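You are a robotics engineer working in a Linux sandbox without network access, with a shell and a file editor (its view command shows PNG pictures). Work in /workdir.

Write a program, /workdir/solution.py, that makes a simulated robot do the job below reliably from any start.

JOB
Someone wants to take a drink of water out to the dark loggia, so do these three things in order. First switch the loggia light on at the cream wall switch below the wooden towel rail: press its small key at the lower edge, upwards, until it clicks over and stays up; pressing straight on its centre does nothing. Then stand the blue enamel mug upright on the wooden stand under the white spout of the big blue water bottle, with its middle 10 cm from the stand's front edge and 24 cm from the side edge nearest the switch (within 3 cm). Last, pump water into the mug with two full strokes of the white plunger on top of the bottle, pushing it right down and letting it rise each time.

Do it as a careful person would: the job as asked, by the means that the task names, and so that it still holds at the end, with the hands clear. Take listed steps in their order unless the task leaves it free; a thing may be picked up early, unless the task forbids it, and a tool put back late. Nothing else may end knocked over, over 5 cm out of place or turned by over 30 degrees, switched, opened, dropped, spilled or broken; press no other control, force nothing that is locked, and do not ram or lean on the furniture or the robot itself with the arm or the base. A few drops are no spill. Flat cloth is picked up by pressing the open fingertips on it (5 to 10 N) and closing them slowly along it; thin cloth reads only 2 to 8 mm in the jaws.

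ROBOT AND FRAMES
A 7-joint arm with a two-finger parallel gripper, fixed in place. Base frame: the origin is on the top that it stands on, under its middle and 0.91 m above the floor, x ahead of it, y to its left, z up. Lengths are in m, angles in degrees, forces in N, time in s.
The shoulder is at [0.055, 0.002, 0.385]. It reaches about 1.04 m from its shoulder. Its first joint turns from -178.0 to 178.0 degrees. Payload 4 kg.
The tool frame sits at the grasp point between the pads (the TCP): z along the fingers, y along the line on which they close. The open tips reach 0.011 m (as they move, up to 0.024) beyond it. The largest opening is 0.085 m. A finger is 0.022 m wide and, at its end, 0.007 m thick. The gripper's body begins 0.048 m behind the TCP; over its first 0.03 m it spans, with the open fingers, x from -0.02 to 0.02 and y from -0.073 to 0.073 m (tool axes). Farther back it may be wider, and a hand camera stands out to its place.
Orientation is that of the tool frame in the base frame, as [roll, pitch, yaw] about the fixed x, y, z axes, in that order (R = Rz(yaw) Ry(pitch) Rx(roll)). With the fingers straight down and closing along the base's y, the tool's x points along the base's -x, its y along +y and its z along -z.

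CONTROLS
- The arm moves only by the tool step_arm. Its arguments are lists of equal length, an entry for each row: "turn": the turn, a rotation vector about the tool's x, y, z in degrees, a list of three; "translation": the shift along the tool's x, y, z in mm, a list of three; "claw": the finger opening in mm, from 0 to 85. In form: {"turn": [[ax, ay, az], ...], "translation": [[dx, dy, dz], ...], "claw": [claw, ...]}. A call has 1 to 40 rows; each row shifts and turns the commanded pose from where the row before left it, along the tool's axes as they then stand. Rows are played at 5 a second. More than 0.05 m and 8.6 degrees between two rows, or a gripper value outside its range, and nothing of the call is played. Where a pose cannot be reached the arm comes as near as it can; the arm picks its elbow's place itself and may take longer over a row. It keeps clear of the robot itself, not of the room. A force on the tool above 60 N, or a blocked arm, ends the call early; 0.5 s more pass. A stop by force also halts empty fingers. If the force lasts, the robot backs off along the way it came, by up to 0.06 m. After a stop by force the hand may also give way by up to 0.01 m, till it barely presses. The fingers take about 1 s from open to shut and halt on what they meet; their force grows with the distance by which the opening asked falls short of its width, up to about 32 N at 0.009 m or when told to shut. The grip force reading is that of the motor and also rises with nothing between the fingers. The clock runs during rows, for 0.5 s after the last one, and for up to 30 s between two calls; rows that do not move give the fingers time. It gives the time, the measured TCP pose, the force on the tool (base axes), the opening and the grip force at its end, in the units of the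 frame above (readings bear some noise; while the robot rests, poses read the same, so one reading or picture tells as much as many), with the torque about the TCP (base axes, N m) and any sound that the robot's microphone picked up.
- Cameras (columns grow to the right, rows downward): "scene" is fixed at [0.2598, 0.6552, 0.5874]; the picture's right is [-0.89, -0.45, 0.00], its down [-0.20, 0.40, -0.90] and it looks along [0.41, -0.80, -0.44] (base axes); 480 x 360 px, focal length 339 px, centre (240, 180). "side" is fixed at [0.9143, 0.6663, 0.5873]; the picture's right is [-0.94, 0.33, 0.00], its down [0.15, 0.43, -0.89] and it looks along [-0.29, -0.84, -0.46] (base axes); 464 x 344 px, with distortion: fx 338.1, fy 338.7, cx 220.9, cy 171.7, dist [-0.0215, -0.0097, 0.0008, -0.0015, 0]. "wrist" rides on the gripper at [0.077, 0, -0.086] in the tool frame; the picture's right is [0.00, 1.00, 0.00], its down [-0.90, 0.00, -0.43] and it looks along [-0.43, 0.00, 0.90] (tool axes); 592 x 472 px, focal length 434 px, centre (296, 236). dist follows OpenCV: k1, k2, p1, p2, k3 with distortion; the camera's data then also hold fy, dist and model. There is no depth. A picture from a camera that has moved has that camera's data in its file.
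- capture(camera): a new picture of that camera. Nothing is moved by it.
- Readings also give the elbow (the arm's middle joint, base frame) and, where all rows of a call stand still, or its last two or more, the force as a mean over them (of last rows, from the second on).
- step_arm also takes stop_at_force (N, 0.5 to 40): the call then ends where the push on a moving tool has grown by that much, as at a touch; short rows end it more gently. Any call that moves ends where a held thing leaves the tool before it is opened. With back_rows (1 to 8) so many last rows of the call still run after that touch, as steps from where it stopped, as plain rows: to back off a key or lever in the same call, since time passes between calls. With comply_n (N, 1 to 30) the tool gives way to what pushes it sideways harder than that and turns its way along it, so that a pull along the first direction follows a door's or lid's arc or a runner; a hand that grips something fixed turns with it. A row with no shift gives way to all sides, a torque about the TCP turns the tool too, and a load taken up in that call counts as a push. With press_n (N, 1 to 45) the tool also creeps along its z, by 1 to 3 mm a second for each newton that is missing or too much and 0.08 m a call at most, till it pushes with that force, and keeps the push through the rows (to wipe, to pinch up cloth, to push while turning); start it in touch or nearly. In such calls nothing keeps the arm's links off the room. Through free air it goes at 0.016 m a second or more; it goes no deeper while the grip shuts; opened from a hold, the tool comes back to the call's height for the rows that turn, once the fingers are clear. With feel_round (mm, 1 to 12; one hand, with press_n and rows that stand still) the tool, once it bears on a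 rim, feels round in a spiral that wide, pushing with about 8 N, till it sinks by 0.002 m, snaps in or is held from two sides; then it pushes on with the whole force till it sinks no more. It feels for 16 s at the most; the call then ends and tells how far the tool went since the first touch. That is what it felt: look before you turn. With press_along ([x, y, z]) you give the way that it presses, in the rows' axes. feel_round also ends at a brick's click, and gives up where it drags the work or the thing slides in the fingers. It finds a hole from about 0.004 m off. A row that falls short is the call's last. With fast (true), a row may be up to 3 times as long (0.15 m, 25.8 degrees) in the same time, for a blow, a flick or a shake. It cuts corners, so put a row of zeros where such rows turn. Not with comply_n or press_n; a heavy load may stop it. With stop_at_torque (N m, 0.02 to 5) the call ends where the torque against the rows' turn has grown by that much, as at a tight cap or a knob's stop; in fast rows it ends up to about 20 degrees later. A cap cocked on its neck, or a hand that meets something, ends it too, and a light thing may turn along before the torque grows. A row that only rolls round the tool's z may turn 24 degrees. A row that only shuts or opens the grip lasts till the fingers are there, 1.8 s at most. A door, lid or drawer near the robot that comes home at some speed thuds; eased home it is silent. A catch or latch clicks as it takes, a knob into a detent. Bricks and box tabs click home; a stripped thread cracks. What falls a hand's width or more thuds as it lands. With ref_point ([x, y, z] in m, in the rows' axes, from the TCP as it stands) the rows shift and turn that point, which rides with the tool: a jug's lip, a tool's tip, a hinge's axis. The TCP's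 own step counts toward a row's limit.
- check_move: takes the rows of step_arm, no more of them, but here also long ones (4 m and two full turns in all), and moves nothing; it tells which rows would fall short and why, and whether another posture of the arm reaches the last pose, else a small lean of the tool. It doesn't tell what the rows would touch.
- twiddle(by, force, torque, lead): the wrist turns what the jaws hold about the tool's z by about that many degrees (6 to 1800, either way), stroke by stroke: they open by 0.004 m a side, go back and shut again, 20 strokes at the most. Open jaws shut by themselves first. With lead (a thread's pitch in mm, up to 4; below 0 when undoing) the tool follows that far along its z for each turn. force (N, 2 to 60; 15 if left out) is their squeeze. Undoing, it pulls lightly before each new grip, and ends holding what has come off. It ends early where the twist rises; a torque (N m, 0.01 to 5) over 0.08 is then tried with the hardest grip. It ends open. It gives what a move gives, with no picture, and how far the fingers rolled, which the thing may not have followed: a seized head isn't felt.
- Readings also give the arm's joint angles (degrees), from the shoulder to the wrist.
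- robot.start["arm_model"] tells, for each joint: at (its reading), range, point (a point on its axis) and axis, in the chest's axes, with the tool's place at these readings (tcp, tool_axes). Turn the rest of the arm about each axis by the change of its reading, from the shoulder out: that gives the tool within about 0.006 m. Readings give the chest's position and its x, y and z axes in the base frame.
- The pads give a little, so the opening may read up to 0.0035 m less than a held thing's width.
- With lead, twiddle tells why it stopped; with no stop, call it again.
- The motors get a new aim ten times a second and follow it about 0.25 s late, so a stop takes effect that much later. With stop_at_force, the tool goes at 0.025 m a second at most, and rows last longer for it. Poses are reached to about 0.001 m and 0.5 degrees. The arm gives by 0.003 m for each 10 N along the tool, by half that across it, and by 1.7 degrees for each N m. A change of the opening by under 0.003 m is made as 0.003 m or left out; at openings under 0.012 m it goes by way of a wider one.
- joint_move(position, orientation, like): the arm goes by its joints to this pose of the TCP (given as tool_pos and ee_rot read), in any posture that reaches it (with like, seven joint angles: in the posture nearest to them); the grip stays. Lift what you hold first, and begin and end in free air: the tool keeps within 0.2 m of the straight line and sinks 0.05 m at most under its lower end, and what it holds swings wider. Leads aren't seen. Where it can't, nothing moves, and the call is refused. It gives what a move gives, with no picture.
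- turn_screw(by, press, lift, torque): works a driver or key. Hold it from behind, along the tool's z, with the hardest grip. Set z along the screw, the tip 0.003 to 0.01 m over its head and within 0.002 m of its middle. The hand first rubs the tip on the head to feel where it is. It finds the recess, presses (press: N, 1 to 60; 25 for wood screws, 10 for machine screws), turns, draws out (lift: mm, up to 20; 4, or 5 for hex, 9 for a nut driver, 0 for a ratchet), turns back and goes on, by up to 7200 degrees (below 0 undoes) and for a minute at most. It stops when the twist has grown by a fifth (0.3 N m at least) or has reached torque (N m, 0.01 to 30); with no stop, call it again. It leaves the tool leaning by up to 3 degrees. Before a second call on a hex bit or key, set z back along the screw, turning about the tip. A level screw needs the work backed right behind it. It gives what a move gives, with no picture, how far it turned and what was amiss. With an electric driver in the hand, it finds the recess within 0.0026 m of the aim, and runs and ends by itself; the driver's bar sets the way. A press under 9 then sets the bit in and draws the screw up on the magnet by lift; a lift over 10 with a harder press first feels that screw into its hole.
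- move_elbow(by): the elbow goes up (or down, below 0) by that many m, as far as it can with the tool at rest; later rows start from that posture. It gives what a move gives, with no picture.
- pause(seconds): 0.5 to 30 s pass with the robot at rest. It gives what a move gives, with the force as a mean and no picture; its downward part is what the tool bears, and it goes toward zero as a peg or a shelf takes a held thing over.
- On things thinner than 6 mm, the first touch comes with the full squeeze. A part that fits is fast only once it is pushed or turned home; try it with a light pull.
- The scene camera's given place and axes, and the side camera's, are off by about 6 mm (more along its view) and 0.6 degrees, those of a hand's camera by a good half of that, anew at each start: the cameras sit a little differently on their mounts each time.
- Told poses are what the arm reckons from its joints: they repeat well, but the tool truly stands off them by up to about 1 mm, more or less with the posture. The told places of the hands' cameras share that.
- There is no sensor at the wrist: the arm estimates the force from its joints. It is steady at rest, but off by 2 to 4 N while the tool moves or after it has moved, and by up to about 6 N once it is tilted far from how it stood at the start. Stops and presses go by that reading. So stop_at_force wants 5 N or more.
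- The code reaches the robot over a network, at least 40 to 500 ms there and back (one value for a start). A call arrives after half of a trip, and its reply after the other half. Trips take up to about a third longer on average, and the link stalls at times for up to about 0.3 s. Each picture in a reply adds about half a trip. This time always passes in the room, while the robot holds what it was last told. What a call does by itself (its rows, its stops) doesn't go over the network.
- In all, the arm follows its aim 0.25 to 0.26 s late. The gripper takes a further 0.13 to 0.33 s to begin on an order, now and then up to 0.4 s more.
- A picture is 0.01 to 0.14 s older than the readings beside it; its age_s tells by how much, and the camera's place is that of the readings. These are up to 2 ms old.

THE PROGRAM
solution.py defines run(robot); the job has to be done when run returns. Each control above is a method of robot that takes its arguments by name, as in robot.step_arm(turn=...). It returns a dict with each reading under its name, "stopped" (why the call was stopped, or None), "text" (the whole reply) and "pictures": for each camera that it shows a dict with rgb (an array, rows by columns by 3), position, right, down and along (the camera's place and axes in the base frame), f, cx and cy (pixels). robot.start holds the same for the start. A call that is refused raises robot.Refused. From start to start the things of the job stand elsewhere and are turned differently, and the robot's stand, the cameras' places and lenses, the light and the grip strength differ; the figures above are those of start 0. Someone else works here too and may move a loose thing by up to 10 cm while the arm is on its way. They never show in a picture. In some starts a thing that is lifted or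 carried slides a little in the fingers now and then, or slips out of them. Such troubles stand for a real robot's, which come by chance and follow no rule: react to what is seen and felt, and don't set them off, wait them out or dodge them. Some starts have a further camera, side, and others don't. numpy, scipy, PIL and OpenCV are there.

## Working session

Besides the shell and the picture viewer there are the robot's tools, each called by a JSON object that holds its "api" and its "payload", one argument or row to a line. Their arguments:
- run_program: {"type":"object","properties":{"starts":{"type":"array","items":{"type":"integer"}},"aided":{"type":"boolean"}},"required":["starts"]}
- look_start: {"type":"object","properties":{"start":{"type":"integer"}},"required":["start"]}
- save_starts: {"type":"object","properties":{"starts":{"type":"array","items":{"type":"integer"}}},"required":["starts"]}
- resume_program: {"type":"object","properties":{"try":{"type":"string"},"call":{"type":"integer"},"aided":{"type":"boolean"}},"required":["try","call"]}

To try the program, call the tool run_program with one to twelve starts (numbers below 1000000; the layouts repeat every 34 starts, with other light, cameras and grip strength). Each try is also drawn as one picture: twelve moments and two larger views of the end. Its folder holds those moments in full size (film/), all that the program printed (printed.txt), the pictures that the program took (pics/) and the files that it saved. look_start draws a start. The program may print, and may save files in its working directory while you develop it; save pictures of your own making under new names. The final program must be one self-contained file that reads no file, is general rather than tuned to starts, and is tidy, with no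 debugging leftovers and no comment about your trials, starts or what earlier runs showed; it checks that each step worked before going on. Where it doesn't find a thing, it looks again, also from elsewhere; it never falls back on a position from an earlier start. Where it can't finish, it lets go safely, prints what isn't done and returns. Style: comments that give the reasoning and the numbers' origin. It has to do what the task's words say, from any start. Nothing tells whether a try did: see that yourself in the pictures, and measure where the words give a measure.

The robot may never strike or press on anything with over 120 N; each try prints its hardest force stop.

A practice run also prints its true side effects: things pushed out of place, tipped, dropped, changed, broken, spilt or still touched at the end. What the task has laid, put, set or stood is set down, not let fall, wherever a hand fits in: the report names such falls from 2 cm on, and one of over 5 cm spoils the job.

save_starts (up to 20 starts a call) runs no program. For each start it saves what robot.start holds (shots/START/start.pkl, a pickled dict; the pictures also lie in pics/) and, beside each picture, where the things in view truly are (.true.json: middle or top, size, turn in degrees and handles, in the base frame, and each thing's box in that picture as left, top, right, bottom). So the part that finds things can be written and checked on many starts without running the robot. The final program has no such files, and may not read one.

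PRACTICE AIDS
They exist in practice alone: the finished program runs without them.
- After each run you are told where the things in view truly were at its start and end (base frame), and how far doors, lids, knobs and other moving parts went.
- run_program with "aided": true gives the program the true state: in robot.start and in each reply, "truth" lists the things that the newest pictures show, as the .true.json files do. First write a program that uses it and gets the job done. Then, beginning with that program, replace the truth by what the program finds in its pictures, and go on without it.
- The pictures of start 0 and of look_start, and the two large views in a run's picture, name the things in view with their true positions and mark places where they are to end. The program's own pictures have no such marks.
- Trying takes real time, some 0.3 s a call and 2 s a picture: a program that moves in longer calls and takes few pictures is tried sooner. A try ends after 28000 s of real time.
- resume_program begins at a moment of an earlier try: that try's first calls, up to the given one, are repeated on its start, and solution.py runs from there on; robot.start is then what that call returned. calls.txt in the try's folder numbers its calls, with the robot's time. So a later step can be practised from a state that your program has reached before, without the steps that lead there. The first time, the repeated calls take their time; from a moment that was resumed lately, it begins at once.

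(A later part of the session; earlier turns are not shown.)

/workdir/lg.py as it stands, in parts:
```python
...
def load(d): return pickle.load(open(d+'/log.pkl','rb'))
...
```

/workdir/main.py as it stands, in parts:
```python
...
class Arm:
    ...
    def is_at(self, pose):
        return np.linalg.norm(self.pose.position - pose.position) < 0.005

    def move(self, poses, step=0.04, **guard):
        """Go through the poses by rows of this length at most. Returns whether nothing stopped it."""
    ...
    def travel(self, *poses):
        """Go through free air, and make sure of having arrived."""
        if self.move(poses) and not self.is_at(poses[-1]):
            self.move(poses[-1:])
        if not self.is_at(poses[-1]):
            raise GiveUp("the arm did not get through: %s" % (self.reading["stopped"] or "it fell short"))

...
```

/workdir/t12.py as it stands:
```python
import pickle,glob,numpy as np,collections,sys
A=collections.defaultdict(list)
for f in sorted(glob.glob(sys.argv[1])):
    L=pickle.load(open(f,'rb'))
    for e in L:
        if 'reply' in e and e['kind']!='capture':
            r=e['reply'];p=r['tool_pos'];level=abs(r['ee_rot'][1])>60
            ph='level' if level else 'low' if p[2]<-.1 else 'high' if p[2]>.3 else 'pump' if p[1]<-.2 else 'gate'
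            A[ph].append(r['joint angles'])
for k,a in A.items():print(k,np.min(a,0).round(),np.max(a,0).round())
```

{"api": "run_program", "payload": {
  "starts": [197,199,189,193,178,198],
  "aided": true
}}

```text
start 197: the program ran to its end; ended at 146 s after 82 calls; force stops 0; side effects: none; picture: runs/015_start197/film.png
truly, at the start (base frame, m): loggia light switch middle [0.846, 0.0, 0.288], slid to -0.0 (shut 0.0, open 0.014); blue enamel mug middle [0.459, -0.1, -0.285], turned 0.0 degrees; water pump cup spot top [0.55, -0.123, -0.325], turned 0.0 degrees; water pump plunger middle [0.582, -0.3, 0.073], slid to -0.0 (shut 0.0, open 0.03); painted bread board middle [0.035, -0.456, 0.554], turned 141.0 degrees; used filter cartridge middle [0.08, -0.3, 0.237], turned -180.0 degrees; drip water filter middle [0.08, -0.316, 0.15], turned -180.0 degrees; green jug middle [0.061, -0.289, 0.075], turned 150.0 degrees
truly, at the end (base frame, m): loggia light switch middle [0.846, 0.0, 0.302], slid to 0.014 (shut 0.0, open 0.014); blue enamel mug middle [0.556, -0.107, -0.285], turned 115.0 degrees; water pump cup spot top [0.55, -0.123, -0.325], turned 0.0 degrees; water pump plunger middle [0.582, -0.3, 0.073], slid to -0.0 (shut 0.0, open 0.03)
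truly, parts that move: loggia light switch slides from 0 (shut) to 14 (open) mm: -0 at the start, -0 to 14 on the way, 14 at the end; water pump plunger slides from 0 (shut) to 30 (open) mm: -0 at the start, -0 to 30 on the way, -0 at the end
offset (-0.045, 0.015, 0)
Done: the light is on, and the mug stands under the spout with two strokes of water.

start 199: the program ran to its end; ended at 150 s after 82 calls; force stops 0; side effects: none; picture: runs/015_start199/film.png
truly, at the start (base frame, m): loggia light switch middle [0.846, 0.0, 0.288], slid to -0.0 (shut 0.0, open 0.014); blue enamel mug middle [0.458, -0.1, -0.285], turned 0.0 degrees; water pump cup spot top [0.55, -0.123, -0.325], turned 0.0 degrees; water pump plunger middle [0.581, -0.3, 0.073], slid to -0.0 (shut 0.0, open 0.03)
truly, at the end (base frame, m): loggia light switch middle [0.846, 0.0, 0.302], slid to 0.014 (shut 0.0, open 0.014); blue enamel mug middle [0.555, -0.108, -0.285], turned 117.0 degrees; water pump cup spot top [0.55, -0.123, -0.325], turned 0.0 degrees; water pump plunger middle [0.581, -0.3, 0.073], slid to -0.0 (shut 0.0, open 0.03); used filter cartridge middle [0.08, -0.3, 0.237], turned -180.0 degrees
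truly, parts that move: loggia light switch slides from 0 (shut) to 14 (open) mm: -0 at the start, -0 to 14 on the way, 14 at the end; water pump plunger slides from 0 (shut) to 30 (open) mm: -0 at the start, -0 to 30 on the way, -0 at the end
offset (-0.045, 0.015, 0)
Done: the light is on, and the mug stands under the spout with two strokes of water.

start 189: the program ran to its end; ended at 151 s after 82 calls; force stops 0; side effects: none; picture: runs/015_start189/film.png
truly, at the start (base frame, m): loggia light switch middle [0.897, 0.05, 0.288], slid to -0.0 (shut 0.0, open 0.014); blue enamel mug middle [0.503, -0.05, -0.285], turned 0.0 degrees; water pump cup spot top [0.6, -0.073, -0.325], turned 0.0 degrees; water pump plunger middle [0.626, -0.25, 0.073], slid to -0.0 (shut 0.0, open 0.03)
truly, at the end (base frame, m): loggia light switch middle [0.897, 0.05, 0.302], slid to 0.014 (shut 0.0, open 0.014); blue enamel mug middle [0.604, -0.056, -0.285], turned 115.0 degrees; water pump cup spot top [0.6, -0.073, -0.325], turned 0.0 degrees; water pump plunger middle [0.626, -0.25, 0.073], slid to -0.0 (shut 0.0, open 0.03); used filter cartridge middle [0.13, -0.25, 0.237], turned -180.0 degrees
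truly, parts that move: loggia light switch slides from 0 (shut) to 14 (open) mm: -0 at the start, -0 to 14 on the way, 14 at the end; water pump plunger slides from 0 (shut) to 30 (open) mm: -0 at the start, -0 to 30 on the way, -0 at the end
offset (-0.045, 0.015, 0)
Done: the light is on, and the mug stands under the spout with two strokes of water.

start 193: the program ran to its end; ended at 153 s after 78 calls; force stops 0; side effects: none; picture: runs/015_start193/film.png
truly, at the start (base frame, m): loggia light switch middle [0.846, 0.0, 0.288], slid to -0.0 (shut 0.0, open 0.014); blue enamel mug middle [0.458, -0.1, -0.285], turned 0.0 degrees; water pump cup spot top [0.55, -0.123, -0.325], turned 0.0 degrees; water pump plunger middle [0.581, -0.3, 0.073], slid to -0.0 (shut 0.0, open 0.03)
truly, at the end (base frame, m): loggia light switch middle [0.846, 0.0, 0.302], slid to 0.014 (shut 0.0, open 0.014); blue enamel mug middle [0.559, -0.108, -0.285], turned 102.0 degrees; water pump cup spot top [0.55, -0.123, -0.325], turned 0.0 degrees; water pump plunger middle [0.581, -0.3, 0.073], slid to -0.0 (shut 0.0, open 0.03); used filter cartridge middle [0.08, -0.3, 0.237], turned -180.0 degrees
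truly, parts that move: loggia light switch slides from 0 (shut) to 14 (open) mm: -0 at the start, -0 to 14 on the way, 14 at the end; water pump plunger slides from 0 (shut) to 30 (open) mm: -0 at the start, -0 to 30 on the way, -0 at the end
offset (-0.045, 0.015, 0)
Done: the light is on, and the mug stands under the spout with two strokes of water.

start 178: the program ran to its end; ended at 174 s after 89 calls; force stops 0; side effects: none; picture: runs/015_start178/film.png
truly, at the start (base frame, m): loggia light switch middle [0.897, 0.0, 0.288], slid to -0.0 (shut 0.0, open 0.014); blue enamel mug middle [0.494, -0.1, -0.285], turned 0.0 degrees; water pump cup spot top [0.6, -0.123, -0.325], turned 0.0 degrees; water pump plunger middle [0.617, -0.3, 0.073], slid to -0.0 (shut 0.0, open 0.03); used filter cartridge middle [0.13, -0.3, 0.237], turned -180.0 degrees
truly, at the end (base frame, m): loggia light switch middle [0.897, 0.0, 0.302], slid to 0.014 (shut 0.0, open 0.014); blue enamel mug middle [0.608, -0.114, -0.285], turned 69.0 degrees; water pump cup spot top [0.6, -0.123, -0.325], turned 0.0 degrees; water pump plunger middle [0.617, -0.3, 0.073], slid to -0.0 (shut 0.0, open 0.03); used filter cartridge middle [0.13, -0.3, 0.237], turned -180.0 degrees
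truly, parts that move: loggia light switch slides from 0 (shut) to 14 (open) mm: -0 at the start, -0 to 14 on the way, 14 at the end; water pump plunger slides from 0 (shut) to 30 (open) mm: -0 at the start, -0 to 30 on the way, -0 at the end
offset (0, 0.035, 0)
Done: the light is on, and the mug stands under the spout with two strokes of water.

start 198: the program ran to its end; ended at 137 s after 78 calls; force stops 0; side effects: none; picture: runs/015_start198/film.png
truly, at the start (base frame, m): loggia light switch middle [0.897, 0.0, 0.288], slid to -0.0 (shut 0.0, open 0.014); blue enamel mug middle [0.509, -0.1, -0.285], turned 0.0 degrees; water pump cup spot top [0.6, -0.123, -0.325], turned 0.0 degrees; water pump plunger middle [0.632, -0.3, 0.073], slid to -0.0 (shut 0.0, open 0.03); used filter cartridge middle [0.13, -0.3, 0.237], turned -180.0 degrees; painted bread board middle [0.085, -0.456, 0.554], turned 141.0 degrees
truly, at the end (base frame, m): loggia light switch middle [0.897, 0.0, 0.302], slid to 0.014 (shut 0.0, open 0.014); blue enamel mug middle [0.609, -0.104, -0.285], turned 111.0 degrees; water pump cup spot top [0.6, -0.123, -0.325], turned 0.0 degrees; water pump plunger middle [0.632, -0.3, 0.073], slid to -0.0 (shut 0.0, open 0.03)
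truly, parts that move: loggia light switch slides from 0 (shut) to 14 (open) mm: -0 at the start, -0 to 14 on the way, 14 at the end; water pump plunger slides from 0 (shut) to 30 (open) mm: -0 at the start, -0 to 30 on the way, -0 at the end
offset (-0.045, 0.015, 0)
Done: the light is on, and the mug stands under the spout with two strokes of water.
```

```bash
cd /workdir && for d in runs/015_*; do cp $d/log.pkl logs/$(basename $d).pkl; done; python3 st.py 'logs/015*' | head -6; python3 t12.py 'logs/015*'; python3 - <<'E'
import pickle,glob,numpy as np
for f in sorted(glob.glob('logs/015*')):
    L=pickle.load(open(f,'rb'));k=0;t=0;o=[]
    for e in L:
        if e['kind']=='plan_move':k+=1;o.append('PLAN')
        if e['kind']=='plunger_is_up':break
        if 'reply' in e and e['kind']!='capture':
            r=e['reply']
            if k and len(e['args'].get('claw',[]))>=7 and (r['tool_pos'][2]>.1 or r['gripper_width']<.01 and not r['stopped']): o.append('%.0fs'%(r['time_s']-t)+str(np.round(r['joint angles']).astype(int).tolist()).replace(' ',''))
            t=r['time_s']
    print(f[-7:-4],' '.join(o[-9:]))
E
```

```text
178 [0.129 0.202 0.172] Fmax 37 click plan+1:50>120 no:rim_closely1[[12]] plan+1:40>110 stop@-0.250 plan+1:90>90 stop@-0.249 bottom0.1063/[-13, 6, 34] bottom0.1064/[-13, 6, 34]
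189 [0.202 0.174 0.17 ] Fmax 44 click plan+1:20>130 stop@-0.248 plan+1:90>90 stop@-0.249 bottom0.1067/[-15, 5, 38] bottom0.1066/[-16, 6, 40]
193 [0.207 0.232 0.17 ] Fmax 33 click plan+1:30>130 stop@-0.248 plan+1:90>90 stop@-0.249 bottom0.1065/[-9, 6, 30] bottom0.1064/[-10, 6, 31]
197 [0.199 0.222 0.172] Fmax 41 click plan+1:20>130 stop@-0.249 plan+1:90>90 stop@-0.250 bottom0.1067/[-13, 10, 37] bottom0.1065/[-14, 8, 38]
198 [0.198 0.207 0.171] Fmax 29 click plan+1:20>130 stop@-0.250 plan+1:90>90 stop@-0.249 bottom0.1065/[-7, 3, 25] bottom0.1066/[-9, 5, 27]
199 [0.207 0.226 0.172] Fmax 42 click plan+1:20>130 stop@-0.246 plan+1:90>100 stop@-0.248 bottom0.1066/[-11, 8, 37] bottom0.1063/[-13, 10, 38]
high [ -39.   10.  -45.   85.  -11.  -88. -159.] [ 39.  48. 107. 107. 119.  84. 158.]
level [ -11.   54.   -9.   90.   -6. -102.   -1.] [  5.  67.   1. 138.   7. -65.   8.]
gate [ -1.  42. -15.  73.  11. -67. -66.] [ 61.  74.  84. 131. 132.  78.  57.]
low [ -5.  84.  -6.  56.  14. -46. -71.] [ 48. 117.  62. 115. 111.  57.  46.]
pump [ -28.   55.    2.   55.   -2.  -91. -123.] [  4.  80.  82.  73. 112.  66.  29.]
178 4s[1,43,-15,102,24,61,10] 4s[13,95,16,79,69,10,27] 3s[9,42,-8,103,48,44,57] 4s[-26,16,-4,97,-8,51,26] PLAN 5s[10,48,-9,89,37,57,49] 3s[7,47,-8,92,38,54,51] 4s[-26,16,-4,97,-8,51,26] 3s[-28,55,2,59,-2,65,29]
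189 3s[6,54,-9,74,11,78,2] 4s[39,108,47,93,45,-28,35] 3s[60,55,68,120,118,-31,-7] 4s[38,46,101,101,118,-83,-112] PLAN 5s[60,71,78,97,132,-64,-66] 3s[53,72,78,88,132,-67,-66] 3s[39,46,102,102,118,-83,-111] 3s[4,72,78,65,112,-88,-122]
193 4s[1,48,-13,90,19,68,7] 4s[41,117,53,100,37,-42,37] 3s[58,56,76,131,100,-35,19] 4s[32,46,106,107,118,-87,-98] PLAN 5s[61,72,84,109,125,-61,-51] 3s[55,73,84,102,124,-64,-52] 4s[32,46,107,106,118,-87,-99] 3s[0,72,81,70,110,-88,-112]
197 3s[-1,50,-12,85,15,72,3] 4s[41,116,52,100,36,-41,38] 3s[58,55,73,131,100,-32,19] 4s[32,46,105,105,118,-86,-100] PLAN 4s[60,71,82,108,127,-60,-52] 3s[55,73,83,101,126,-63,-53] 3s[32,46,105,105,118,-87,-100] 3s[0,72,80,69,110,-88,-113]
198 3s[0,55,-11,73,14,78,6] 4s[35,111,51,92,44,-33,38] 3s[54,58,72,122,106,-34,11] 4s[29,48,100,98,116,-87,-107] PLAN 4s[56,73,82,98,127,-64,-57] 2s[50,74,81,90,127,-67,-58] 3s[29,48,100,97,116,-87,-106] 3s[-3,74,79,56,110,-90,-122]
199 3s[-1,50,-12,86,15,71,3] 4s[41,116,52,100,36,-41,38] 3s[59,57,76,131,100,-35,18] 4s[32,46,106,106,118,-88,-99] PLAN 5s[61,72,84,109,125,-61,-51] 3s[57,71,82,107,122,-57,-39] 4s[32,46,106,106,118,-87,-99] 3s[0,72,81,70,110,-88,-112]
```

```bash
cd /workdir && python3 - <<'E'
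import ast,re
s=open('main.py').read();t=ast.parse(s)
names=[]
for n in ast.walk(t):
    if isinstance(n,(ast.FunctionDef,ast.ClassDef)):names.append(n.name)
for n in t.body:
    if isinstance(n,ast.Assign):
        names+=[x.id for tg in n.targets for x in ast.walk(tg) if isinstance(x,ast.Name)]
    if isinstance(n,(ast.Import,ast.ImportFrom)):names+=[(a.asname or a.name) for a in n.names]
print('unused',[n for n in names if len(re.findall(r'\b'+n+r'\b',s))<2])
print('longest',max(map(len,s.splitlines())),'lines',len(s.splitlines()))
print(re.findall(r'.*\b(?:open\(|pickle|truth|trial|tries|tried|debug|TODO).*',s))
E
sed -n '/^class Arm/,/    def set_down/p' main.py
```

```text
unused []
longest 108 lines 855
[]
class Arm:
    """Moves the hand by poses in the base frame, and takes pictures with its camera."""

    def __init__(self, robot):
        self.robot, self.reading = robot, robot.start
        self.opening, self.mount_error = OPEN, np.zeros(4)

    @property
    def pose(self):
        axes = Rotation.from_euler("xyz", self.reading["ee_rot"], degrees=True).as_matrix()
        return Pose(np.array(self.reading["tool_pos"]), axes)

    @property
    def height(self):
        return self.reading["tool_pos"][2]

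    @property
    def force(self):
        return np.linalg.norm(self.reading["contact_force"])

    @property
    def holds_rim(self):
        """The rim is 4 mm thick and reads 5 to 7 mm between the pads; empty fingers read 0."""
        return self.opening == SHUT and 0.002 < self.reading["gripper_width"] < 0.012

    def is_at(self, pose):
        return np.linalg.norm(self.pose.position - pose.position) < 0.005

    def move(self, poses, step=0.04, **guard):
        """Go through the poses by rows of this length at most. Returns whether nothing stopped it."""
        rows, here = [], self.pose
        for pose in poses:
            shift = pose.position - here.position
            turn = Rotation.from_matrix(here.axes.T @ pose.axes).as_rotvec()
            count = int(np.ceil(max(np.linalg.norm(shift) / step, np.linalg.norm(turn) / ROW_TURN, 1)))
            for row in range(count):
                axes = here.axes @ Rotation.from_rotvec(turn * row / count).as_matrix()
                rows.append(np.append(np.degrees(turn), 1000 * shift @ axes) / count)
            here = pose
        rows = np.array(rows + [np.zeros(6)])    # the still row lets the arm settle for a picture
        for first in range(0, len(rows), MOST_ROWS):
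            part = rows[first:first + MOST_ROWS]
            self.reading = self.robot.step_arm(turn=part[:, :3].tolist(), translation=part[:, 3:].tolist(),
                                               claw=[self.opening] * len(part), **guard)
            if self.reading["stopped"]:
                return False
        return True

    def shift(self, vector, step, **guard):
        """Shift the commanded pose, which in a push lies ahead of the measured one."""
        return self.move([self.pose.shifted(vector)], step, **guard)

    def travel(self, *poses):
        """Go through free air, and make sure of having arrived."""
        if self.move(poses) and not self.is_at(poses[-1]):
            self.move(poses[-1:])
        if not self.is_at(poses[-1]):
            raise GiveUp("the arm did not get through: %s" % (self.reading["stopped"] or "it fell short"))

    def swing(self, pose, posture):
        """Go there by the joints. By rows, a wrist that straightens on the way may flip over."""
        try:
            self.reading = self.robot.joint_move(position=pose.position.tolist(),
                                                 orientation=roll_pitch_yaw(pose.axes), like=posture)
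        except self.robot.Refused:               # any posture is better than not getting there
            self.travel(pose)

    def grip(self, opening):
        if opening != self.opening:
            self.opening = opening
            self.move([self.pose])

    def look(self, calibrate=False):
        picture = self.robot.capture(camera="wrist")["pictures"]["wrist"]
        if calibrate:
            error = find_mount_error(View(picture, np.zeros(4)), self.pose, self.reading["gripper_width"])
            if error is not None:
                self.mount_error = error
        return View(picture, self.mount_error)


# ----------------------------------------------------------------------------------- the job

class Job:
    """The three steps, and what is known to be done."""

    def __init__(self, robot):
        self.arm = Arm(robot)
        self.stand = None
        self.light_on, self.mug_placed, self.strokes = False, False, 0

    def not_done(self):
        steps = {"switching the light on": self.light_on,
                 "standing the mug under the spout": self.mug_placed,
                 "pumping (%d of %d strokes made)" % (self.strokes, STROKES): self.strokes == STROKES}
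        return [step for step, done in steps.items() if not done]

    def locate_stand(self):
        """Look down on the room within reach, from the height at which the arm starts."""
        arm, ahead = self.arm, heading(0.0)
        # The change of posture swings the arm, so it begins near the middle, away from the walls.
        start = arm.pose
        arm.travel(Pose(np.array([0.42, np.clip(start.position[1], -0.15, 0.15), 0.45]), start.axes))
        # Tilted by 18 degrees, the hand has its camera nearly plumb and its fingers out of the view.
        axes = tool_axes(ahead * np.tan(np.radians(18)) - UP, ahead)
        places = [Pose(np.array([x, y, 0.44]), axes)
                  for x, y in ((0.53, -0.10), (0.45, -0.22), (0.45, 0.05))]
        arm.swing(places[0], DOWN_POSTURE)
        for place in places:
            arm.travel(place)
            self.stand = find_stand(arm.look())
            if self.stand:
                return
        raise GiveUp("the wooden stand was not found")

    # ---- the light

    def wall_lookouts(self):
        """Poses that face the wall from 0.2 m off, at the usual heights of a switch."""
        stand = self.stand
        foot = (stand.corner - 0.14 * stand.across) * [1, 1, 0] - BASE_OVER_FLOOR * UP
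        return [Pose(foot + aside * stand.front + height * UP, tool_axes(stand.across, UP))
                for aside, height in ((0.0, 1.23), (-0.15, 1.26), (0.15, 1.26), (0.0, 1.40))]

    def locate_switch(self):
        """Find the slot, and end close before it. Returns the lookout it was seen from, and the slot."""
        arm, stand = self.arm, self.stand
        arm.grip(OPEN)
        for lookout in self.wall_lookouts():
            arm.travel(lookout)
            slot = find_slot(arm.look(calibrate=True), stand)
            if slot is None:
                continue
            # From far the slot's width gives its distance to 15 mm, from near by to 2 mm.
            arm.travel(self.under_key(slot).backed(0.05))
            slot = find_slot(arm.look(calibrate=True), stand)
            if slot is not None:
                return lookout, slot
            arm.travel(lookout)
        raise GiveUp("the switch was not found")

    def under_key(self, slot):
        """The shut tips 5 mm off the plate, so 11 mm under the key, and KEY_GAP below its edge."""
        position = (slot - (SHUT_TIP + 0.005) * self.stand.across
                    - (KEY_FOOT + KEY_GAP + FINGER_HALF_WIDTH) * UP)
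        return Pose(position, tool_axes(self.stand.across, UP))

    def switch_light_on(self):
        arm = self.arm
        arm.swing(self.wall_lookouts()[0], LEVEL_POSTURE)
        # The arm gives under a stiff key, so each new attempt pushes a little further.
        for extra in (0.002, 0.005, 0.008):
            lookout, slot = self.locate_switch()
            under = self.under_key(slot)
            if not key_is_up(arm.look(), slot):
                arm.grip(SHUT)
                if not arm.move([under.backed(0.03), under], step=0.005, stop_at_force=8):
                    arm.shift(-0.005 * self.stand.across, step=0.005)       # it met the plate
                arm.shift((KEY_GAP + KEY_TRAVEL + extra) * UP, step=0.004)
                # Straight back, so that the tips do not drag the key down again.
                arm.shift(-0.02 * self.stand.across, step=0.01)
                arm.travel(under.backed(0.05))
            self.light_on = key_is_up(arm.look(), slot)
            arm.travel(lookout)
            if self.light_on:
                return
        raise GiveUp("the switch's key did not stay up")

    # ---- the mug

    def stand_lookouts(self):
        """Poses 0.7 m up, where the whole top just fits the picture. The later ones see under the spout."""
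        stand, poses = self.stand, []
        for across, front, aim in ((-0.07, -0.04, -0.04), (-0.07, 0.08, -0.08),
                                   (-0.15, 0.12, -0.08), (0.03, 0.12, -0.08)):
            position = stand.goal + across * stand.across + front * stand.front + 0.7 * UP
            # The fingers point past the middle, as the camera looks 25 degrees back from them.
            fingers = stand.goal + 0.16 * stand.across + aim * stand.front - position
            poses.append(Pose(position, tool_axes(fingers, stand.across)))
        return poses

    def survey(self):
        """See stand, pump and mug in one picture, so that the camera's errors cancel between them."""
        arm = self.arm
        arm.opening = OPEN
        for lookout in self.stand_lookouts():
            arm.travel(lookout)
            view = arm.look()
            stand = find_stand(view, self.stand) or find_stand(view)
            if stand:
                self.stand = stand
                scene = Scene(stand, find_pump(view, stand), find_mug(view, stand))
                if all(scene):
                    return scene
        raise GiveUp("the upright mug and the pump were not both found on the stand")

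    def reach_rim(self, rim, plan):
        """Close in on the rim in stages, looking at each. Returns it, or None if the mug has gone."""
        arm = self.arm
        arm.travel(pinch_pose(rim, plan.side, plan.first_lean).backed(CLOSE_LOOK))
        rim = find_rim_closely(arm.look(), rim, 0.55)
        if rim is None:
            return None
        # At 0.033 the tips are just over the rim. The fingers hide ever more of it, at last about
        # half, so these looks only confirm that it is still where it was.
        pinch = pinch_pose(rim, plan.side, plan.first_lean)
        for distance, least_share in ((0.06, 0.4), (0.033, 0.4), (0.0, 0.2)):
            if not arm.move([pinch.backed(distance)], step=0.005, stop_at_force=7):
                return None
            seen = find_rim_closely(arm.look(), rim, least_share)
            if seen is None or np.linalg.norm(seen - rim) > 0.01:
                return None
        return rim

    def set_down(self, height):
```

```bash
cd /workdir && grep -n "travel(" main.py | grep -v "def " | awk -F'travel' '{print $2}' | sort | uniq -c; python3 - <<'E'
s=open('main.py').read()
a='''    def travel(self, *poses):
        """Go through free air, and make sure of having arrived."""
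        if self.move(poses) and not self.is_at(poses[-1]):
            self.move(poses[-1:])
        if not self.is_at(poses[-1]):
'''
b='''    def travel(self, pose):
        """Go through free air, and make sure of having arrived."""
        if self.move([pose]) and not self.is_at(pose):
            self.move([pose])
        if not self.is_at(pose):
'''
assert s.count(a)==1
open('main.py','w').write(s.replace(a,b))
E
python3 -W error -c "import main" && cp main.py solution.py && md5sum solution.py
```

```text
      1 (Pose(np.array([0.42, np.clip(start.position[1], -0.15, 0.15), 0.45]), start.axes))
      2 (high)
      4 (lookout)
      1 (pinch_pose(rim, plan.side, plan.first_lean).backed(CLOSE_LOOK))
      1 (place)
      1 (pose)
      1 (self.under_key(slot).backed(0.05))
      1 (touch.backed(0.006))
      1 (touch.backed(0.046))      # from here the camera sees both the cap and the mug
      1 (under.backed(0.05))
69a5aca65233ccaa842a637e9c01922e  solution.py
```

{"api": "run_program", "payload": {
  "starts": [1001,2347,3719,5203,7778,10459,23981,48112,90017,150334,420905,777123]
}}

```text
start 1001: the program ran to its end; ended at 137 s after 79 calls; force stops 0; side effects: none; picture: runs/016_start1001/film.png
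truly, at the start (base frame, m): loggia light switch middle [0.946, 0.0, 0.288], slid to -0.0 (shut 0.0, open 0.014); blue enamel mug middle [0.527, -0.088, -0.285], turned 0.0 degrees; water pump cup spot top [0.65, -0.123, -0.325], turned 0.0 degrees; water pump plunger middle [0.65, -0.288, 0.073], slid to -0.0 (shut 0.0, open 0.03); used filter cartridge middle [0.18, -0.3, 0.237], turned -180.0 degrees; painted bread board middle [0.135, -0.456, 0.554], turned 141.0 degrees; drip water filter middle [0.18, -0.316, 0.15], turned -180.0 degrees
truly, at the end (base frame, m): loggia light switch middle [0.946, 0.0, 0.302], slid to 0.014 (shut 0.0, open 0.014); blue enamel mug middle [0.658, -0.113, -0.285], turned 0.0 degrees; water pump cup spot top [0.65, -0.123, -0.325], turned 0.0 degrees; water pump plunger middle [0.65, -0.288, 0.073], slid to -0.0 (shut 0.0, open 0.03); used filter cartridge middle [0.18, -0.3, 0.237], turned -180.0 degrees
truly, parts that move: loggia light switch slides from 0 (shut) to 14 (open) mm: -0 at the start, -0 to 14 on the way, 14 at the end; water pump plunger slides from 0 (shut) to 30 (open) mm: -0 at the start, -0 to 30 on the way, -0 at the end
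Done: the light is on, and the mug stands under the spout with two strokes of water.

start 2347: the program ran to its end; ended at 150 s after 89 calls; force stops 0; side effects: none; picture: runs/016_start2347/film.png
truly, at the start (base frame, m): loggia light switch middle [0.896, 0.0, 0.288], slid to -0.0 (shut 0.0, open 0.014); blue enamel mug middle [0.477, -0.114, -0.285], turned 0.0 degrees; water pump cup spot top [0.6, -0.123, -0.325], turned 0.0 degrees; water pump plunger middle [0.6, -0.314, 0.073], slid to -0.0 (shut 0.0, open 0.03); painted bread board middle [0.085, -0.456, 0.554], turned 141.0 degrees; used filter cartridge middle [0.13, -0.3, 0.237], turned -180.0 degrees; drip water filter middle [0.13, -0.316, 0.15], turned -180.0 degrees
truly, at the end (base frame, m): loggia light switch middle [0.896, 0.0, 0.302], slid to 0.014 (shut 0.0, open 0.014); blue enamel mug middle [0.606, -0.132, -0.285], turned -2.0 degrees; water pump cup spot top [0.6, -0.123, -0.325], turned 0.0 degrees; water pump plunger middle [0.6, -0.314, 0.073], slid to -0.0 (shut 0.0, open 0.03); used filter cartridge middle [0.13, -0.3, 0.237], turned -180.0 degrees
truly, parts that move: loggia light switch slides from 0 (shut) to 14 (open) mm: -0 at the start, -0 to 14 on the way, 14 at the end; water pump plunger slides from 0 (shut) to 30 (open) mm: -0 at the start, -0 to 30 on the way, -0 at the end
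Done: the light is on, and the mug stands under the spout with two strokes of water.

start 3719: the program ran to its end; ended at 112 s after 60 calls; force stops 0; side effects: none; picture: runs/016_start3719/film.png
truly, at the start (base frame, m): loggia light switch middle [0.896, 0.0, 0.288], slid to -0.0 (shut 0.0, open 0.014); blue enamel mug middle [0.477, -0.12, -0.285], turned 0.0 degrees; water pump cup spot top [0.6, -0.123, -0.325], turned 0.0 degrees; water pump plunger middle [0.6, -0.32, 0.073], slid to -0.0 (shut 0.0, open 0.03); painted bread board middle [0.085, -0.456, 0.554], turned 141.0 degrees; used filter cartridge middle [0.13, -0.3, 0.237], turned -180.0 degrees; drip water filter middle [0.13, -0.316, 0.15], turned -180.0 degrees
truly, at the end (base frame, m): loggia light switch middle [0.896, 0.0, 0.302], slid to 0.014 (shut 0.0, open 0.014); blue enamel mug middle [0.612, -0.125, -0.285], turned 30.0 degrees; water pump cup spot top [0.6, -0.123, -0.325], turned 0.0 degrees; water pump plunger middle [0.6, -0.32, 0.073], slid to -0.0 (shut 0.0, open 0.03)
truly, parts that move: loggia light switch slides from 0 (shut) to 14 (open) mm: -0 at the start, -0 to 14 on the way, 14 at the end; water pump plunger slides from 0 (shut) to 30 (open) mm: -0 at the start, -0 to 30 on the way, -0 at the end
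Done: the light is on, and the mug stands under the spout with two strokes of water.

start 5203: the program ran to its end; ended at 125 s after 60 calls; force stops 0; side effects: none; picture: runs/016_start5203/film.png
truly, at the start (base frame, m): loggia light switch middle [0.896, 0.0, 0.288], slid to -0.0 (shut 0.0, open 0.014); blue enamel mug middle [0.477, -0.114, -0.285], turned 0.0 degrees; water pump cup spot top [0.6, -0.123, -0.325], turned 0.0 degrees; water pump plunger middle [0.6, -0.314, 0.073], slid to -0.0 (shut 0.0, open 0.03)
truly, at the end (base frame, m): loggia light switch middle [0.896, 0.0, 0.302], slid to 0.014 (shut 0.0, open 0.014); blue enamel mug middle [0.609, -0.127, -0.285], turned 1.0 degrees; water pump cup spot top [0.6, -0.123, -0.325], turned 0.0 degrees; water pump plunger middle [0.6, -0.314, 0.073], slid to -0.0 (shut 0.0, open 0.03)
truly, parts that move: loggia light switch slides from 0 (shut) to 14 (open) mm: -0 at the start, -0 to 14 on the way, 14 at the end; water pump plunger slides from 0 (shut) to 30 (open) mm: -0 at the start, -0 to 30 on the way, -0 at the end
Done: the light is on, and the mug stands under the spout with two strokes of water.

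start 7778: the program ran to its end; ended at 119 s after 64 calls; force stops 0; side effects: none; picture: runs/016_start7778/film.png
truly, at the start (base frame, m): loggia light switch middle [0.896, 0.0, 0.288], slid to -0.0 (shut 0.0, open 0.014); blue enamel mug middle [0.506, -0.1, -0.285], turned 0.0 degrees; water pump cup spot top [0.6, -0.123, -0.325], turned 0.0 degrees; water pump plunger middle [0.629, -0.3, 0.073], slid to -0.0 (shut 0.0, open 0.03); painted bread board middle [0.085, -0.456, 0.554], turned 141.0 degrees; used filter cartridge middle [0.13, -0.3, 0.237], turned -180.0 degrees; drip water filter middle [0.13, -0.316, 0.15], turned -180.0 degrees; green jug middle [0.111, -0.289, 0.075], turned 150.0 degrees
truly, at the end (base frame, m): loggia light switch middle [0.896, 0.0, 0.302], slid to 0.014 (shut 0.0, open 0.014); blue enamel mug middle [0.607, -0.109, -0.285], turned 109.0 degrees; water pump cup spot top [0.6, -0.123, -0.325], turned 0.0 degrees; water pump plunger middle [0.629, -0.3, 0.073], slid to -0.0 (shut 0.0, open 0.03); used filter cartridge middle [0.13, -0.3, 0.237], turned -180.0 degrees
truly, parts that move: loggia light switch slides from 0 (shut) to 14 (open) mm: -0 at the start, -0 to 14 on the way, 14 at the end; water pump plunger slides from 0 (shut) to 30 (open) mm: -0 at the start, -0 to 30 on the way, -0 at the end
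Done: the light is on, and the mug stands under the spout with two strokes of water.

start 10459: the program ran to its end; ended at 125 s after 64 calls; force stops 0; side effects: none; picture: runs/016_start10459/film.png
truly, at the start (base frame, m): loggia light switch middle [0.946, 0.0, 0.288], slid to -0.0 (shut 0.0, open 0.014); blue enamel mug middle [0.554, -0.1, -0.285], turned 0.0 degrees; water pump cup spot top [0.65, -0.123, -0.325], turned 0.0 degrees; water pump plunger middle [0.677, -0.3, 0.073], slid to -0.0 (shut 0.0, open 0.03)
truly, at the end (base frame, m): loggia light switch middle [0.946, 0.0, 0.302], slid to 0.014 (shut 0.0, open 0.014); blue enamel mug middle [0.662, -0.11, -0.285], turned 89.0 degrees; water pump cup spot top [0.65, -0.123, -0.325], turned 0.0 degrees; water pump plunger middle [0.677, -0.3, 0.073], slid to -0.0 (shut 0.0, open 0.03)
truly, parts that move: loggia light switch slides from 0 (shut) to 14 (open) mm: -0 at the start, -0 to 14 on the way, 14 at the end; water pump plunger slides from 0 (shut) to 30 (open) mm: -0 at the start, -0 to 30 on the way, -0 at the end
Done: the light is on, and the mug stands under the spout with two strokes of water.

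start 23981: the program ran to its end; ended at 135 s after 72 calls; force stops 0; side effects: none; picture: runs/016_start23981/film.png
truly, at the start (base frame, m): loggia light switch middle [0.896, 0.0, 0.288], slid to -0.0 (shut 0.0, open 0.014); blue enamel mug middle [0.503, -0.1, -0.285], turned 0.0 degrees; water pump cup spot top [0.6, -0.123, -0.325], turned 0.0 degrees; water pump plunger middle [0.626, -0.3, 0.073], slid to -0.0 (shut 0.0, open 0.03)
truly, at the end (base frame, m): loggia light switch middle [0.896, 0.0, 0.302], slid to 0.014 (shut 0.0, open 0.014); blue enamel mug middle [0.616, -0.115, -0.285], turned 67.0 degrees; water pump cup spot top [0.6, -0.123, -0.325], turned 0.0 degrees; water pump plunger middle [0.626, -0.3, 0.073], slid to -0.0 (shut 0.0, open 0.03); used filter cartridge middle [0.13, -0.3, 0.237], turned -180.0 degrees
truly, parts that move: loggia light switch slides from 0 (shut) to 14 (open) mm: -0 at the start, -0 to 14 on the way, 14 at the end; water pump plunger slides from 0 (shut) to 30 (open) mm: -0 at the start, -0 to 30 on the way, -0 at the end
Done: the light is on, and the mug stands under the spout with two strokes of water.

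start 48112: the program ran to its end; ended at 117 s after 65 calls; force stops 0; side effects: none; picture: runs/016_start48112/film.png
truly, at the start (base frame, m): loggia light switch middle [0.897, 0.05, 0.288], slid to -0.0 (shut 0.0, open 0.014); blue enamel mug middle [0.51, -0.05, -0.285], turned 0.0 degrees; water pump cup spot top [0.6, -0.073, -0.325], turned 0.0 degrees; water pump plunger middle [0.633, -0.25, 0.073], slid to -0.0 (shut 0.0, open 0.03); painted bread board middle [0.085, -0.406, 0.554], turned 141.0 degrees; used filter cartridge middle [0.13, -0.25, 0.237], turned -180.0 degrees; drip water filter middle [0.13, -0.266, 0.15], turned -180.0 degrees
truly, at the end (base frame, m): loggia light switch middle [0.897, 0.05, 0.302], slid to 0.014 (shut 0.0, open 0.014); blue enamel mug middle [0.612, -0.063, -0.285], turned 114.0 degrees; water pump cup spot top [0.6, -0.073, -0.325], turned 0.0 degrees; water pump plunger middle [0.633, -0.25, 0.073], slid to -0.0 (shut 0.0, open 0.03); used filter cartridge middle [0.13, -0.25, 0.237], turned -180.0 degrees
truly, parts that move: loggia light switch slides from 0 (shut) to 14 (open) mm: -0 at the start, -0 to 14 on the way, 14 at the end; water pump plunger slides from 0 (shut) to 30 (open) mm: -0 at the start, -0 to 30 on the way, -0 at the end
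Done: the light is on, and the mug stands under the spout with two strokes of water.

start 90017: the program ran to its end; ended at 109 s after 62 calls; force stops 0; side effects: none; picture: runs/016_start90017/film.png
truly, at the start (base frame, m): loggia light switch middle [0.896, 0.05, 0.288], slid to -0.0 (shut 0.0, open 0.014); blue enamel mug middle [0.503, -0.05, -0.285], turned 0.0 degrees; water pump cup spot top [0.6, -0.073, -0.325], turned 0.0 degrees; water pump plunger middle [0.626, -0.25, 0.073], slid to -0.0 (shut 0.0, open 0.03)
truly, at the end (base frame, m): loggia light switch middle [0.896, 0.05, 0.302], slid to 0.014 (shut 0.0, open 0.014); blue enamel mug middle [0.612, -0.062, -0.285], turned 91.0 degrees; water pump cup spot top [0.6, -0.073, -0.325], turned 0.0 degrees; water pump plunger middle [0.626, -0.25, 0.073], slid to -0.0 (shut 0.0, open 0.03)
truly, parts that move: loggia light switch slides from 0 (shut) to 14 (open) mm: -0 at the start, -0 to 14 on the way, 14 at the end; water pump plunger slides from 0 (shut) to 30 (open) mm: -0 at the start, -0 to 30 on the way, -0 at the end
Done: the light is on, and the mug stands under the spout with two strokes of water.

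start 150334: the program ran to its end; ended at 137 s after 62 calls; force stops 0; side effects: none; picture: runs/016_start150334/film.png
truly, at the start (base frame, m): loggia light switch middle [0.897, 0.0, 0.288], slid to -0.0 (shut 0.0, open 0.014); blue enamel mug middle [0.501, -0.1, -0.285], turned 0.0 degrees; water pump cup spot top [0.6, -0.123, -0.325], turned 0.0 degrees; water pump plunger middle [0.624, -0.3, 0.073], slid to -0.0 (shut 0.0, open 0.03); used filter cartridge middle [0.13, -0.3, 0.237], turned -180.0 degrees; painted bread board middle [0.085, -0.456, 0.554], turned 141.0 degrees
truly, at the end (base frame, m): loggia light switch middle [0.897, 0.0, 0.302], slid to 0.014 (shut 0.0, open 0.014); blue enamel mug middle [0.61, -0.113, -0.285], turned 91.0 degrees; water pump cup spot top [0.6, -0.123, -0.325], turned 0.0 degrees; water pump plunger middle [0.624, -0.3, 0.073], slid to -0.0 (shut 0.0, open 0.03)
truly, parts that move: loggia light switch slides from 0 (shut) to 14 (open) mm: -0 at the start, -0 to 14 on the way, 14 at the end; water pump plunger slides from 0 (shut) to 30 (open) mm: -0 at the start, -0 to 30 on the way, -0 at the end
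Done: the light is on, and the mug stands under the spout with two strokes of water.

start 420905: the program ran to its end; ended at 114 s after 64 calls; force stops 0; side effects: none; picture: runs/016_start420905/film.png
truly, at the start (base frame, m): loggia light switch middle [0.896, 0.05, 0.288], slid to -0.0 (shut 0.0, open 0.014); blue enamel mug middle [0.503, -0.05, -0.285], turned 0.0 degrees; water pump cup spot top [0.6, -0.073, -0.325], turned 0.0 degrees; water pump plunger middle [0.626, -0.25, 0.073], slid to -0.0 (shut 0.0, open 0.03); painted bread board middle [0.085, -0.406, 0.554], turned 141.0 degrees; used filter cartridge middle [0.13, -0.25, 0.237], turned -180.0 degrees
truly, at the end (base frame, m): loggia light switch middle [0.896, 0.05, 0.302], slid to 0.014 (shut 0.0, open 0.014); blue enamel mug middle [0.609, -0.06, -0.285], turned 99.0 degrees; water pump cup spot top [0.6, -0.073, -0.325], turned 0.0 degrees; water pump plunger middle [0.626, -0.25, 0.073], slid to -0.0 (shut 0.0, open 0.03); used filter cartridge middle [0.13, -0.25, 0.237], turned -180.0 degrees
truly, parts that move: loggia light switch slides from 0 (shut) to 14 (open) mm: -0 at the start, -0 to 14 on the way, 14 at the end; water pump plunger slides from 0 (shut) to 30 (open) mm: -0 at the start, -0 to 30 on the way, -0 at the end
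Done: the light is on, and the mug stands under the spout with two strokes of water.

start 777123: the program ran to its end; ended at 138 s after 64 calls; force stops 0; side effects: none; picture: runs/016_start777123/film.png
truly, at the start (base frame, m): loggia light switch middle [0.896, 0.05, 0.288], slid to -0.0 (shut 0.0, open 0.014); blue enamel mug middle [0.503, -0.05, -0.285], turned 0.0 degrees; water pump cup spot top [0.6, -0.073, -0.325], turned 0.0 degrees; water pump plunger middle [0.626, -0.25, 0.073], slid to -0.0 (shut 0.0, open 0.03); used filter cartridge middle [0.13, -0.25, 0.237], turned -180.0 degrees
truly, at the end (base frame, m): loggia light switch middle [0.896, 0.05, 0.302], slid to 0.014 (shut 0.0, open 0.014); blue enamel mug middle [0.607, -0.061, -0.285], turned 100.0 degrees; water pump cup spot top [0.6, -0.073, -0.325], turned 0.0 degrees; water pump plunger middle [0.626, -0.25, 0.073], slid to -0.0 (shut 0.0, open 0.03); used filter cartridge middle [0.13, -0.25, 0.237], turned -180.0 degrees
truly, parts that move: loggia light switch slides from 0 (shut) to 14 (open) mm: -0 at the start, -0 to 14 on the way, 14 at the end; water pump plunger slides from 0 (shut) to 30 (open) mm: -0 at the start, -0 to 30 on the way, -0 at the end
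Done: the light is on, and the mug stands under the spout with two strokes of water.
```

```bash
cd /workdir && for s in 1001 2347 23981; do echo "== $s"; awk '{printf "%s:%s:%s ",$1,$2,substr($4,1,4)}' runs/016_start$s/calls.txt; echo; ls runs/016_start$s/pics | tr '\n' ' '; echo; done; head -3 runs/016_start1001/calls.txt; cat mont.py; python3 - <<'E'
import numpy as np
E={1001:(.658,-.113,.65,-.123),2347:(.606,-.132,.6,-.123),3719:(.612,-.125,.6,-.123),5203:(.609,-.127,.6,-.123),7778:(.607,-.109,.6,-.123),10459:(.662,-.11,.65,-.123),23981:(.616,-.115,.6,-.123),48112:(.612,-.063,.6,-.073),90017:(.612,-.062,.6,-.073),150334:(.61,-.113,.6,-.123),420905:(.609,-.06,.6,-.073),777123:(.607,-.061,.6,-.073)}
print({k:round(1000*np.hypot(v[0]-v[2],v[1]-v[3])) for k,v in E.items()})
E
```

```text
== 1001
1:1.0:step 2:9.9:join 3:10.9:step 4:10.9:capt 5:19.8:join 6:20.7:step 7:20.8:capt 8:22.5:step 9:22.6:capt 10:22.8:capt 11:25.0:step 12:27.7:step 13:29.9:step 14:31.4:step 15:32.4:step 16:32.5:capt 17:34.0:step 18:41.7:join 19:42.6:step 20:42.7:capt 21:47.0:step 22:49.6:step 23:49.7:capt 24:52.1:step 25:52.2:capt 26:53.5:step 27:56.0:step 28:59.4:step 29:59.5:capt 30:63.6:step 31:66.2:step 32:66.3:capt 33:68.8:step 34:69.1:capt 35:71.2:step 36:71.2:capt 37:73.5:step 38:73.6:capt 39:75.5:step 40:77.0:step 41:80.4:step 42:83.2:step 43:84.9:step 44:86.7:step 45:89.3:step 46:92.6:step 47:92.7:capt 48:95.5:step 49:95.5:capt 50:98.6:step 51:98.7:capt 52:101.7:step 53:101.7:capt 54:103.8:step 55:105.6:step 56:106.7:step 57:107.9:step 58:109.1:step 59:110.2:step 60:111.4:step 61:112.6:step 62:113.8:step 63:116.3:step 64:117.5:step 65:117.5:capt 66:119.7:step 67:121.4:step 68:122.6:step 69:123.8:step 70:124.9:step 71:126.1:step 72:127.3:step 73:128.4:step 74:129.6:step 75:132.2:step 76:133.3:step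 77:133.4:capt 78:136.6:step 79:136.6:capt 
000_scene.json 000_scene.png 000_side.json 000_side.png 000_wrist.json 000_wrist.png 005_wrist.json 005_wrist.png 009_wrist.json 009_wrist.png 011_wrist.json 011_wrist.png 012_wrist.json 012_wrist.png 020_wrist.json 020_wrist.png 025_wrist.json 025_wrist.png 029_wrist.json 029_wrist.png 032_wrist.json 032_wrist.png 037_wrist.json 037_wrist.png 041_wrist.json 041_wrist.png 043_wrist.json 043_wrist.png 045_wrist.json 045_wrist.png 048_wrist.json 048_wrist.png 060_wrist.json 060_wrist.png 063_wrist.json 063_wrist.png 065_wrist.json 065_wrist.png 068_wrist.json 068_wrist.png 082_wrist.json 082_wrist.png 096_wrist.json 096_wrist.png 099_wrist.json 099_wrist.png 
== 2347
1:1.8:step 2:11.0:join 3:12.0:step 4:12.0:capt 5:21.2:join 6:22.2:step 7:22.2:capt 8:23.9:step 9:24.0:capt 10:24.3:capt 11:26.7:step 12:29.7:step 13:31.8:step 14:33.1:step 15:34.1:step 16:34.1:capt 17:35.7:step 18:43.5:join 19:44.5:step 20:44.5:capt 21:48.8:step 22:51.4:step 23:51.4:capt 24:54.1:step 25:54.1:capt 26:55.6:step 27:58.1:step 28:61.5:step 29:61.5:capt 30:63.7:step 31:63.8:capt 32:68.0:step 33:70.5:step 34:70.5:capt 35:73.2:step 36:73.3:capt 37:75.3:step 38:75.4:capt 39:77.6:step 40:77.7:capt 41:79.5:step 42:80.9:step 43:82.6:step 44:85.1:step 45:86.7:step 46:88.4:step 47:91.0:step 48:94.3:step 49:94.4:capt 50:97.1:step 51:97.1:capt 52:100.3:step 53:100.3:capt 54:103.1:step 55:103.1:capt 56:106.3:step 57:106.3:capt 58:109.2:step 59:109.3:capt 60:111.3:step 61:113.1:step 62:114.2:step 63:115.4:step 64:116.5:step 65:117.7:step 66:118.8:step 67:120.0:step 68:121.1:step 69:123.5:step 70:124.6:step 71:124.7:capt 72:127.8:step 73:127.9:capt 74:130.8:step 75:130.8:capt 76:133.0:step 77:134.8:step 78:135.9:step 79:137.1:step 80:138.2:step 81:139.3:step 82:140.5:step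 83:141.6:step 84:142.8:step 85:145.1:step 86:146.1:step 87:146.1:capt 88:149.4:step 89:149.5:capt 
000_scene.json 000_scene.png 000_side.json 000_side.png 000_wrist.json 000_wrist.png 005_wrist.json 005_wrist.png 009_wrist.json 009_wrist.png 011_wrist.json 011_wrist.png 012_wrist.json 012_wrist.png 020_wrist.json 020_wrist.png 025_wrist.json 025_wrist.png 029_wrist.json 029_wrist.png 032_wrist.json 032_wrist.png 037_wrist.json 037_wrist.png 039_wrist.json 039_wrist.png 043_wrist.json 043_wrist.png 046_wrist.json 046_wrist.png 048_wrist.json 048_wrist.png 050_wrist.json 050_wrist.png 062_wrist.json 062_wrist.png 065_wrist.json 065_wrist.png 067_wrist.json 067_wrist.png 070_wrist.json 070_wrist.png 072_wrist.json 072_wrist.png 075_wrist.json 075_wrist.png 089_wrist.json 089_wrist.png 091_wrist.json 091_wrist.png 094_wrist.json 094_wrist.png 108_wrist.json 108_wrist.png 110_wrist.json 110_wrist.png 
== 23981
1:1.2:step 2:8.5:join 3:9.6:step 4:9.8:capt 5:19.4:join 6:20.5:step 7:20.7:capt 8:22.9:step 9:23.1:capt 10:23.5:capt 11:25.9:step 12:28.7:step 13:31.0:step 14:32.3:step 15:33.6:step 16:33.8:capt 17:35.6:step 18:43.7:join 19:44.8:step 20:45.0:capt 21:48.4:step 22:51.1:step 23:51.3:capt 24:54.0:step 25:54.2:capt 26:55.7:step 27:58.4:step 28:60.7:step 29:61.0:capt 30:64.9:step 31:67.6:step 32:67.8:capt 33:70.5:step 34:70.8:capt 35:73.0:step 36:73.3:capt 37:75.8:step 38:76.0:capt 39:78.3:step 40:80.0:step 41:83.0:step 42:85.5:step 43:87.2:step 44:89.2:step 45:91.9:step 46:96.2:step 47:96.5:capt 48:99.5:step 49:99.8:capt 50:102.2:step 51:104.1:step 52:105.4:step 53:106.7:step 54:108.1:step 55:109.4:step 56:110.7:step 57:112.0:step 58:114.5:step 59:115.6:step 60:115.8:capt 61:118.3:step 62:120.2:step 63:121.5:step 64:122.8:step 65:124.2:step 66:125.5:step 67:126.8:step 68:129.3:step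 69:130.7:step 70:130.9:capt 71:134.5:step 72:134.7:capt 
000_scene.json 000_scene.png 000_side.json 000_side.png 000_wrist.json 000_wrist.png 005_wrist.json 005_wrist.png 009_wrist.json 009_wrist.png 011_wrist.json 011_wrist.png 012_wrist.json 012_wrist.png 020_wrist.json 020_wrist.png 025_wrist.json 025_wrist.png 029_wrist.json 029_wrist.png 031_wrist.json 031_wrist.png 036_wrist.json 036_wrist.png 040_wrist.json 040_wrist.png 043_wrist.json 043_wrist.png 045_wrist.json 045_wrist.png 048_wrist.json 048_wrist.png 060_wrist.json 060_wrist.png 062_wrist.json 062_wrist.png 076_wrist.json 076_wrist.png 088_wrist.json 088_wrist.png 090_wrist.json 090_wrist.png 
1 1.0 s step_arm
2 9.9 s joint_move
3 10.9 s step_arm
import cv2,numpy as np,sys
def mont(files,out,cols=4,scale=1.0,labels=None):
    ims=[cv2.imread(f) if isinstance(f,str) else f for f in files]
    ims=[cv2.resize(i,None,fx=scale,fy=scale,interpolation=cv2.INTER_AREA if scale<1 else cv2.INTER_CUBIC) for i in ims]
    h=max(i.shape[0] for i in ims);w=max(i.shape[1] for i in ims)
    rows=(len(ims)+cols-1)//cols
    M=np.zeros((rows*h,cols*w,3),np.uint8)
    for k,i in enumerate(ims):
        r,c=divmod(k,cols);M[r*h:r*h+i.shape[0],c*w:c*w+i.shape[1]]=i
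        cv2.putText(M,str(labels[k] if labels else k),(c*w+4,r*h+18),0,0.6,(0,255,0),2)
    cv2.imwrite(out,M)
if __name__=='__main__':
    for cam in('scene','wrist','side'):
        for j in range(3):
            ss=list(range(j*12,j*12+12))
            mont([f'shots/{s}/pics/000_{cam}.png' for s in ss],f'dbg/m_{cam}{j}.png',4,0.8,ss)
{1001: 13, 2347: 11, 3719: 12, 5203: 10, 7778: 16, 10459: 18, 23981: 18, 48112: 16, 90017: 16, 150334: 14, 420905: 16, 777123: 14}
```

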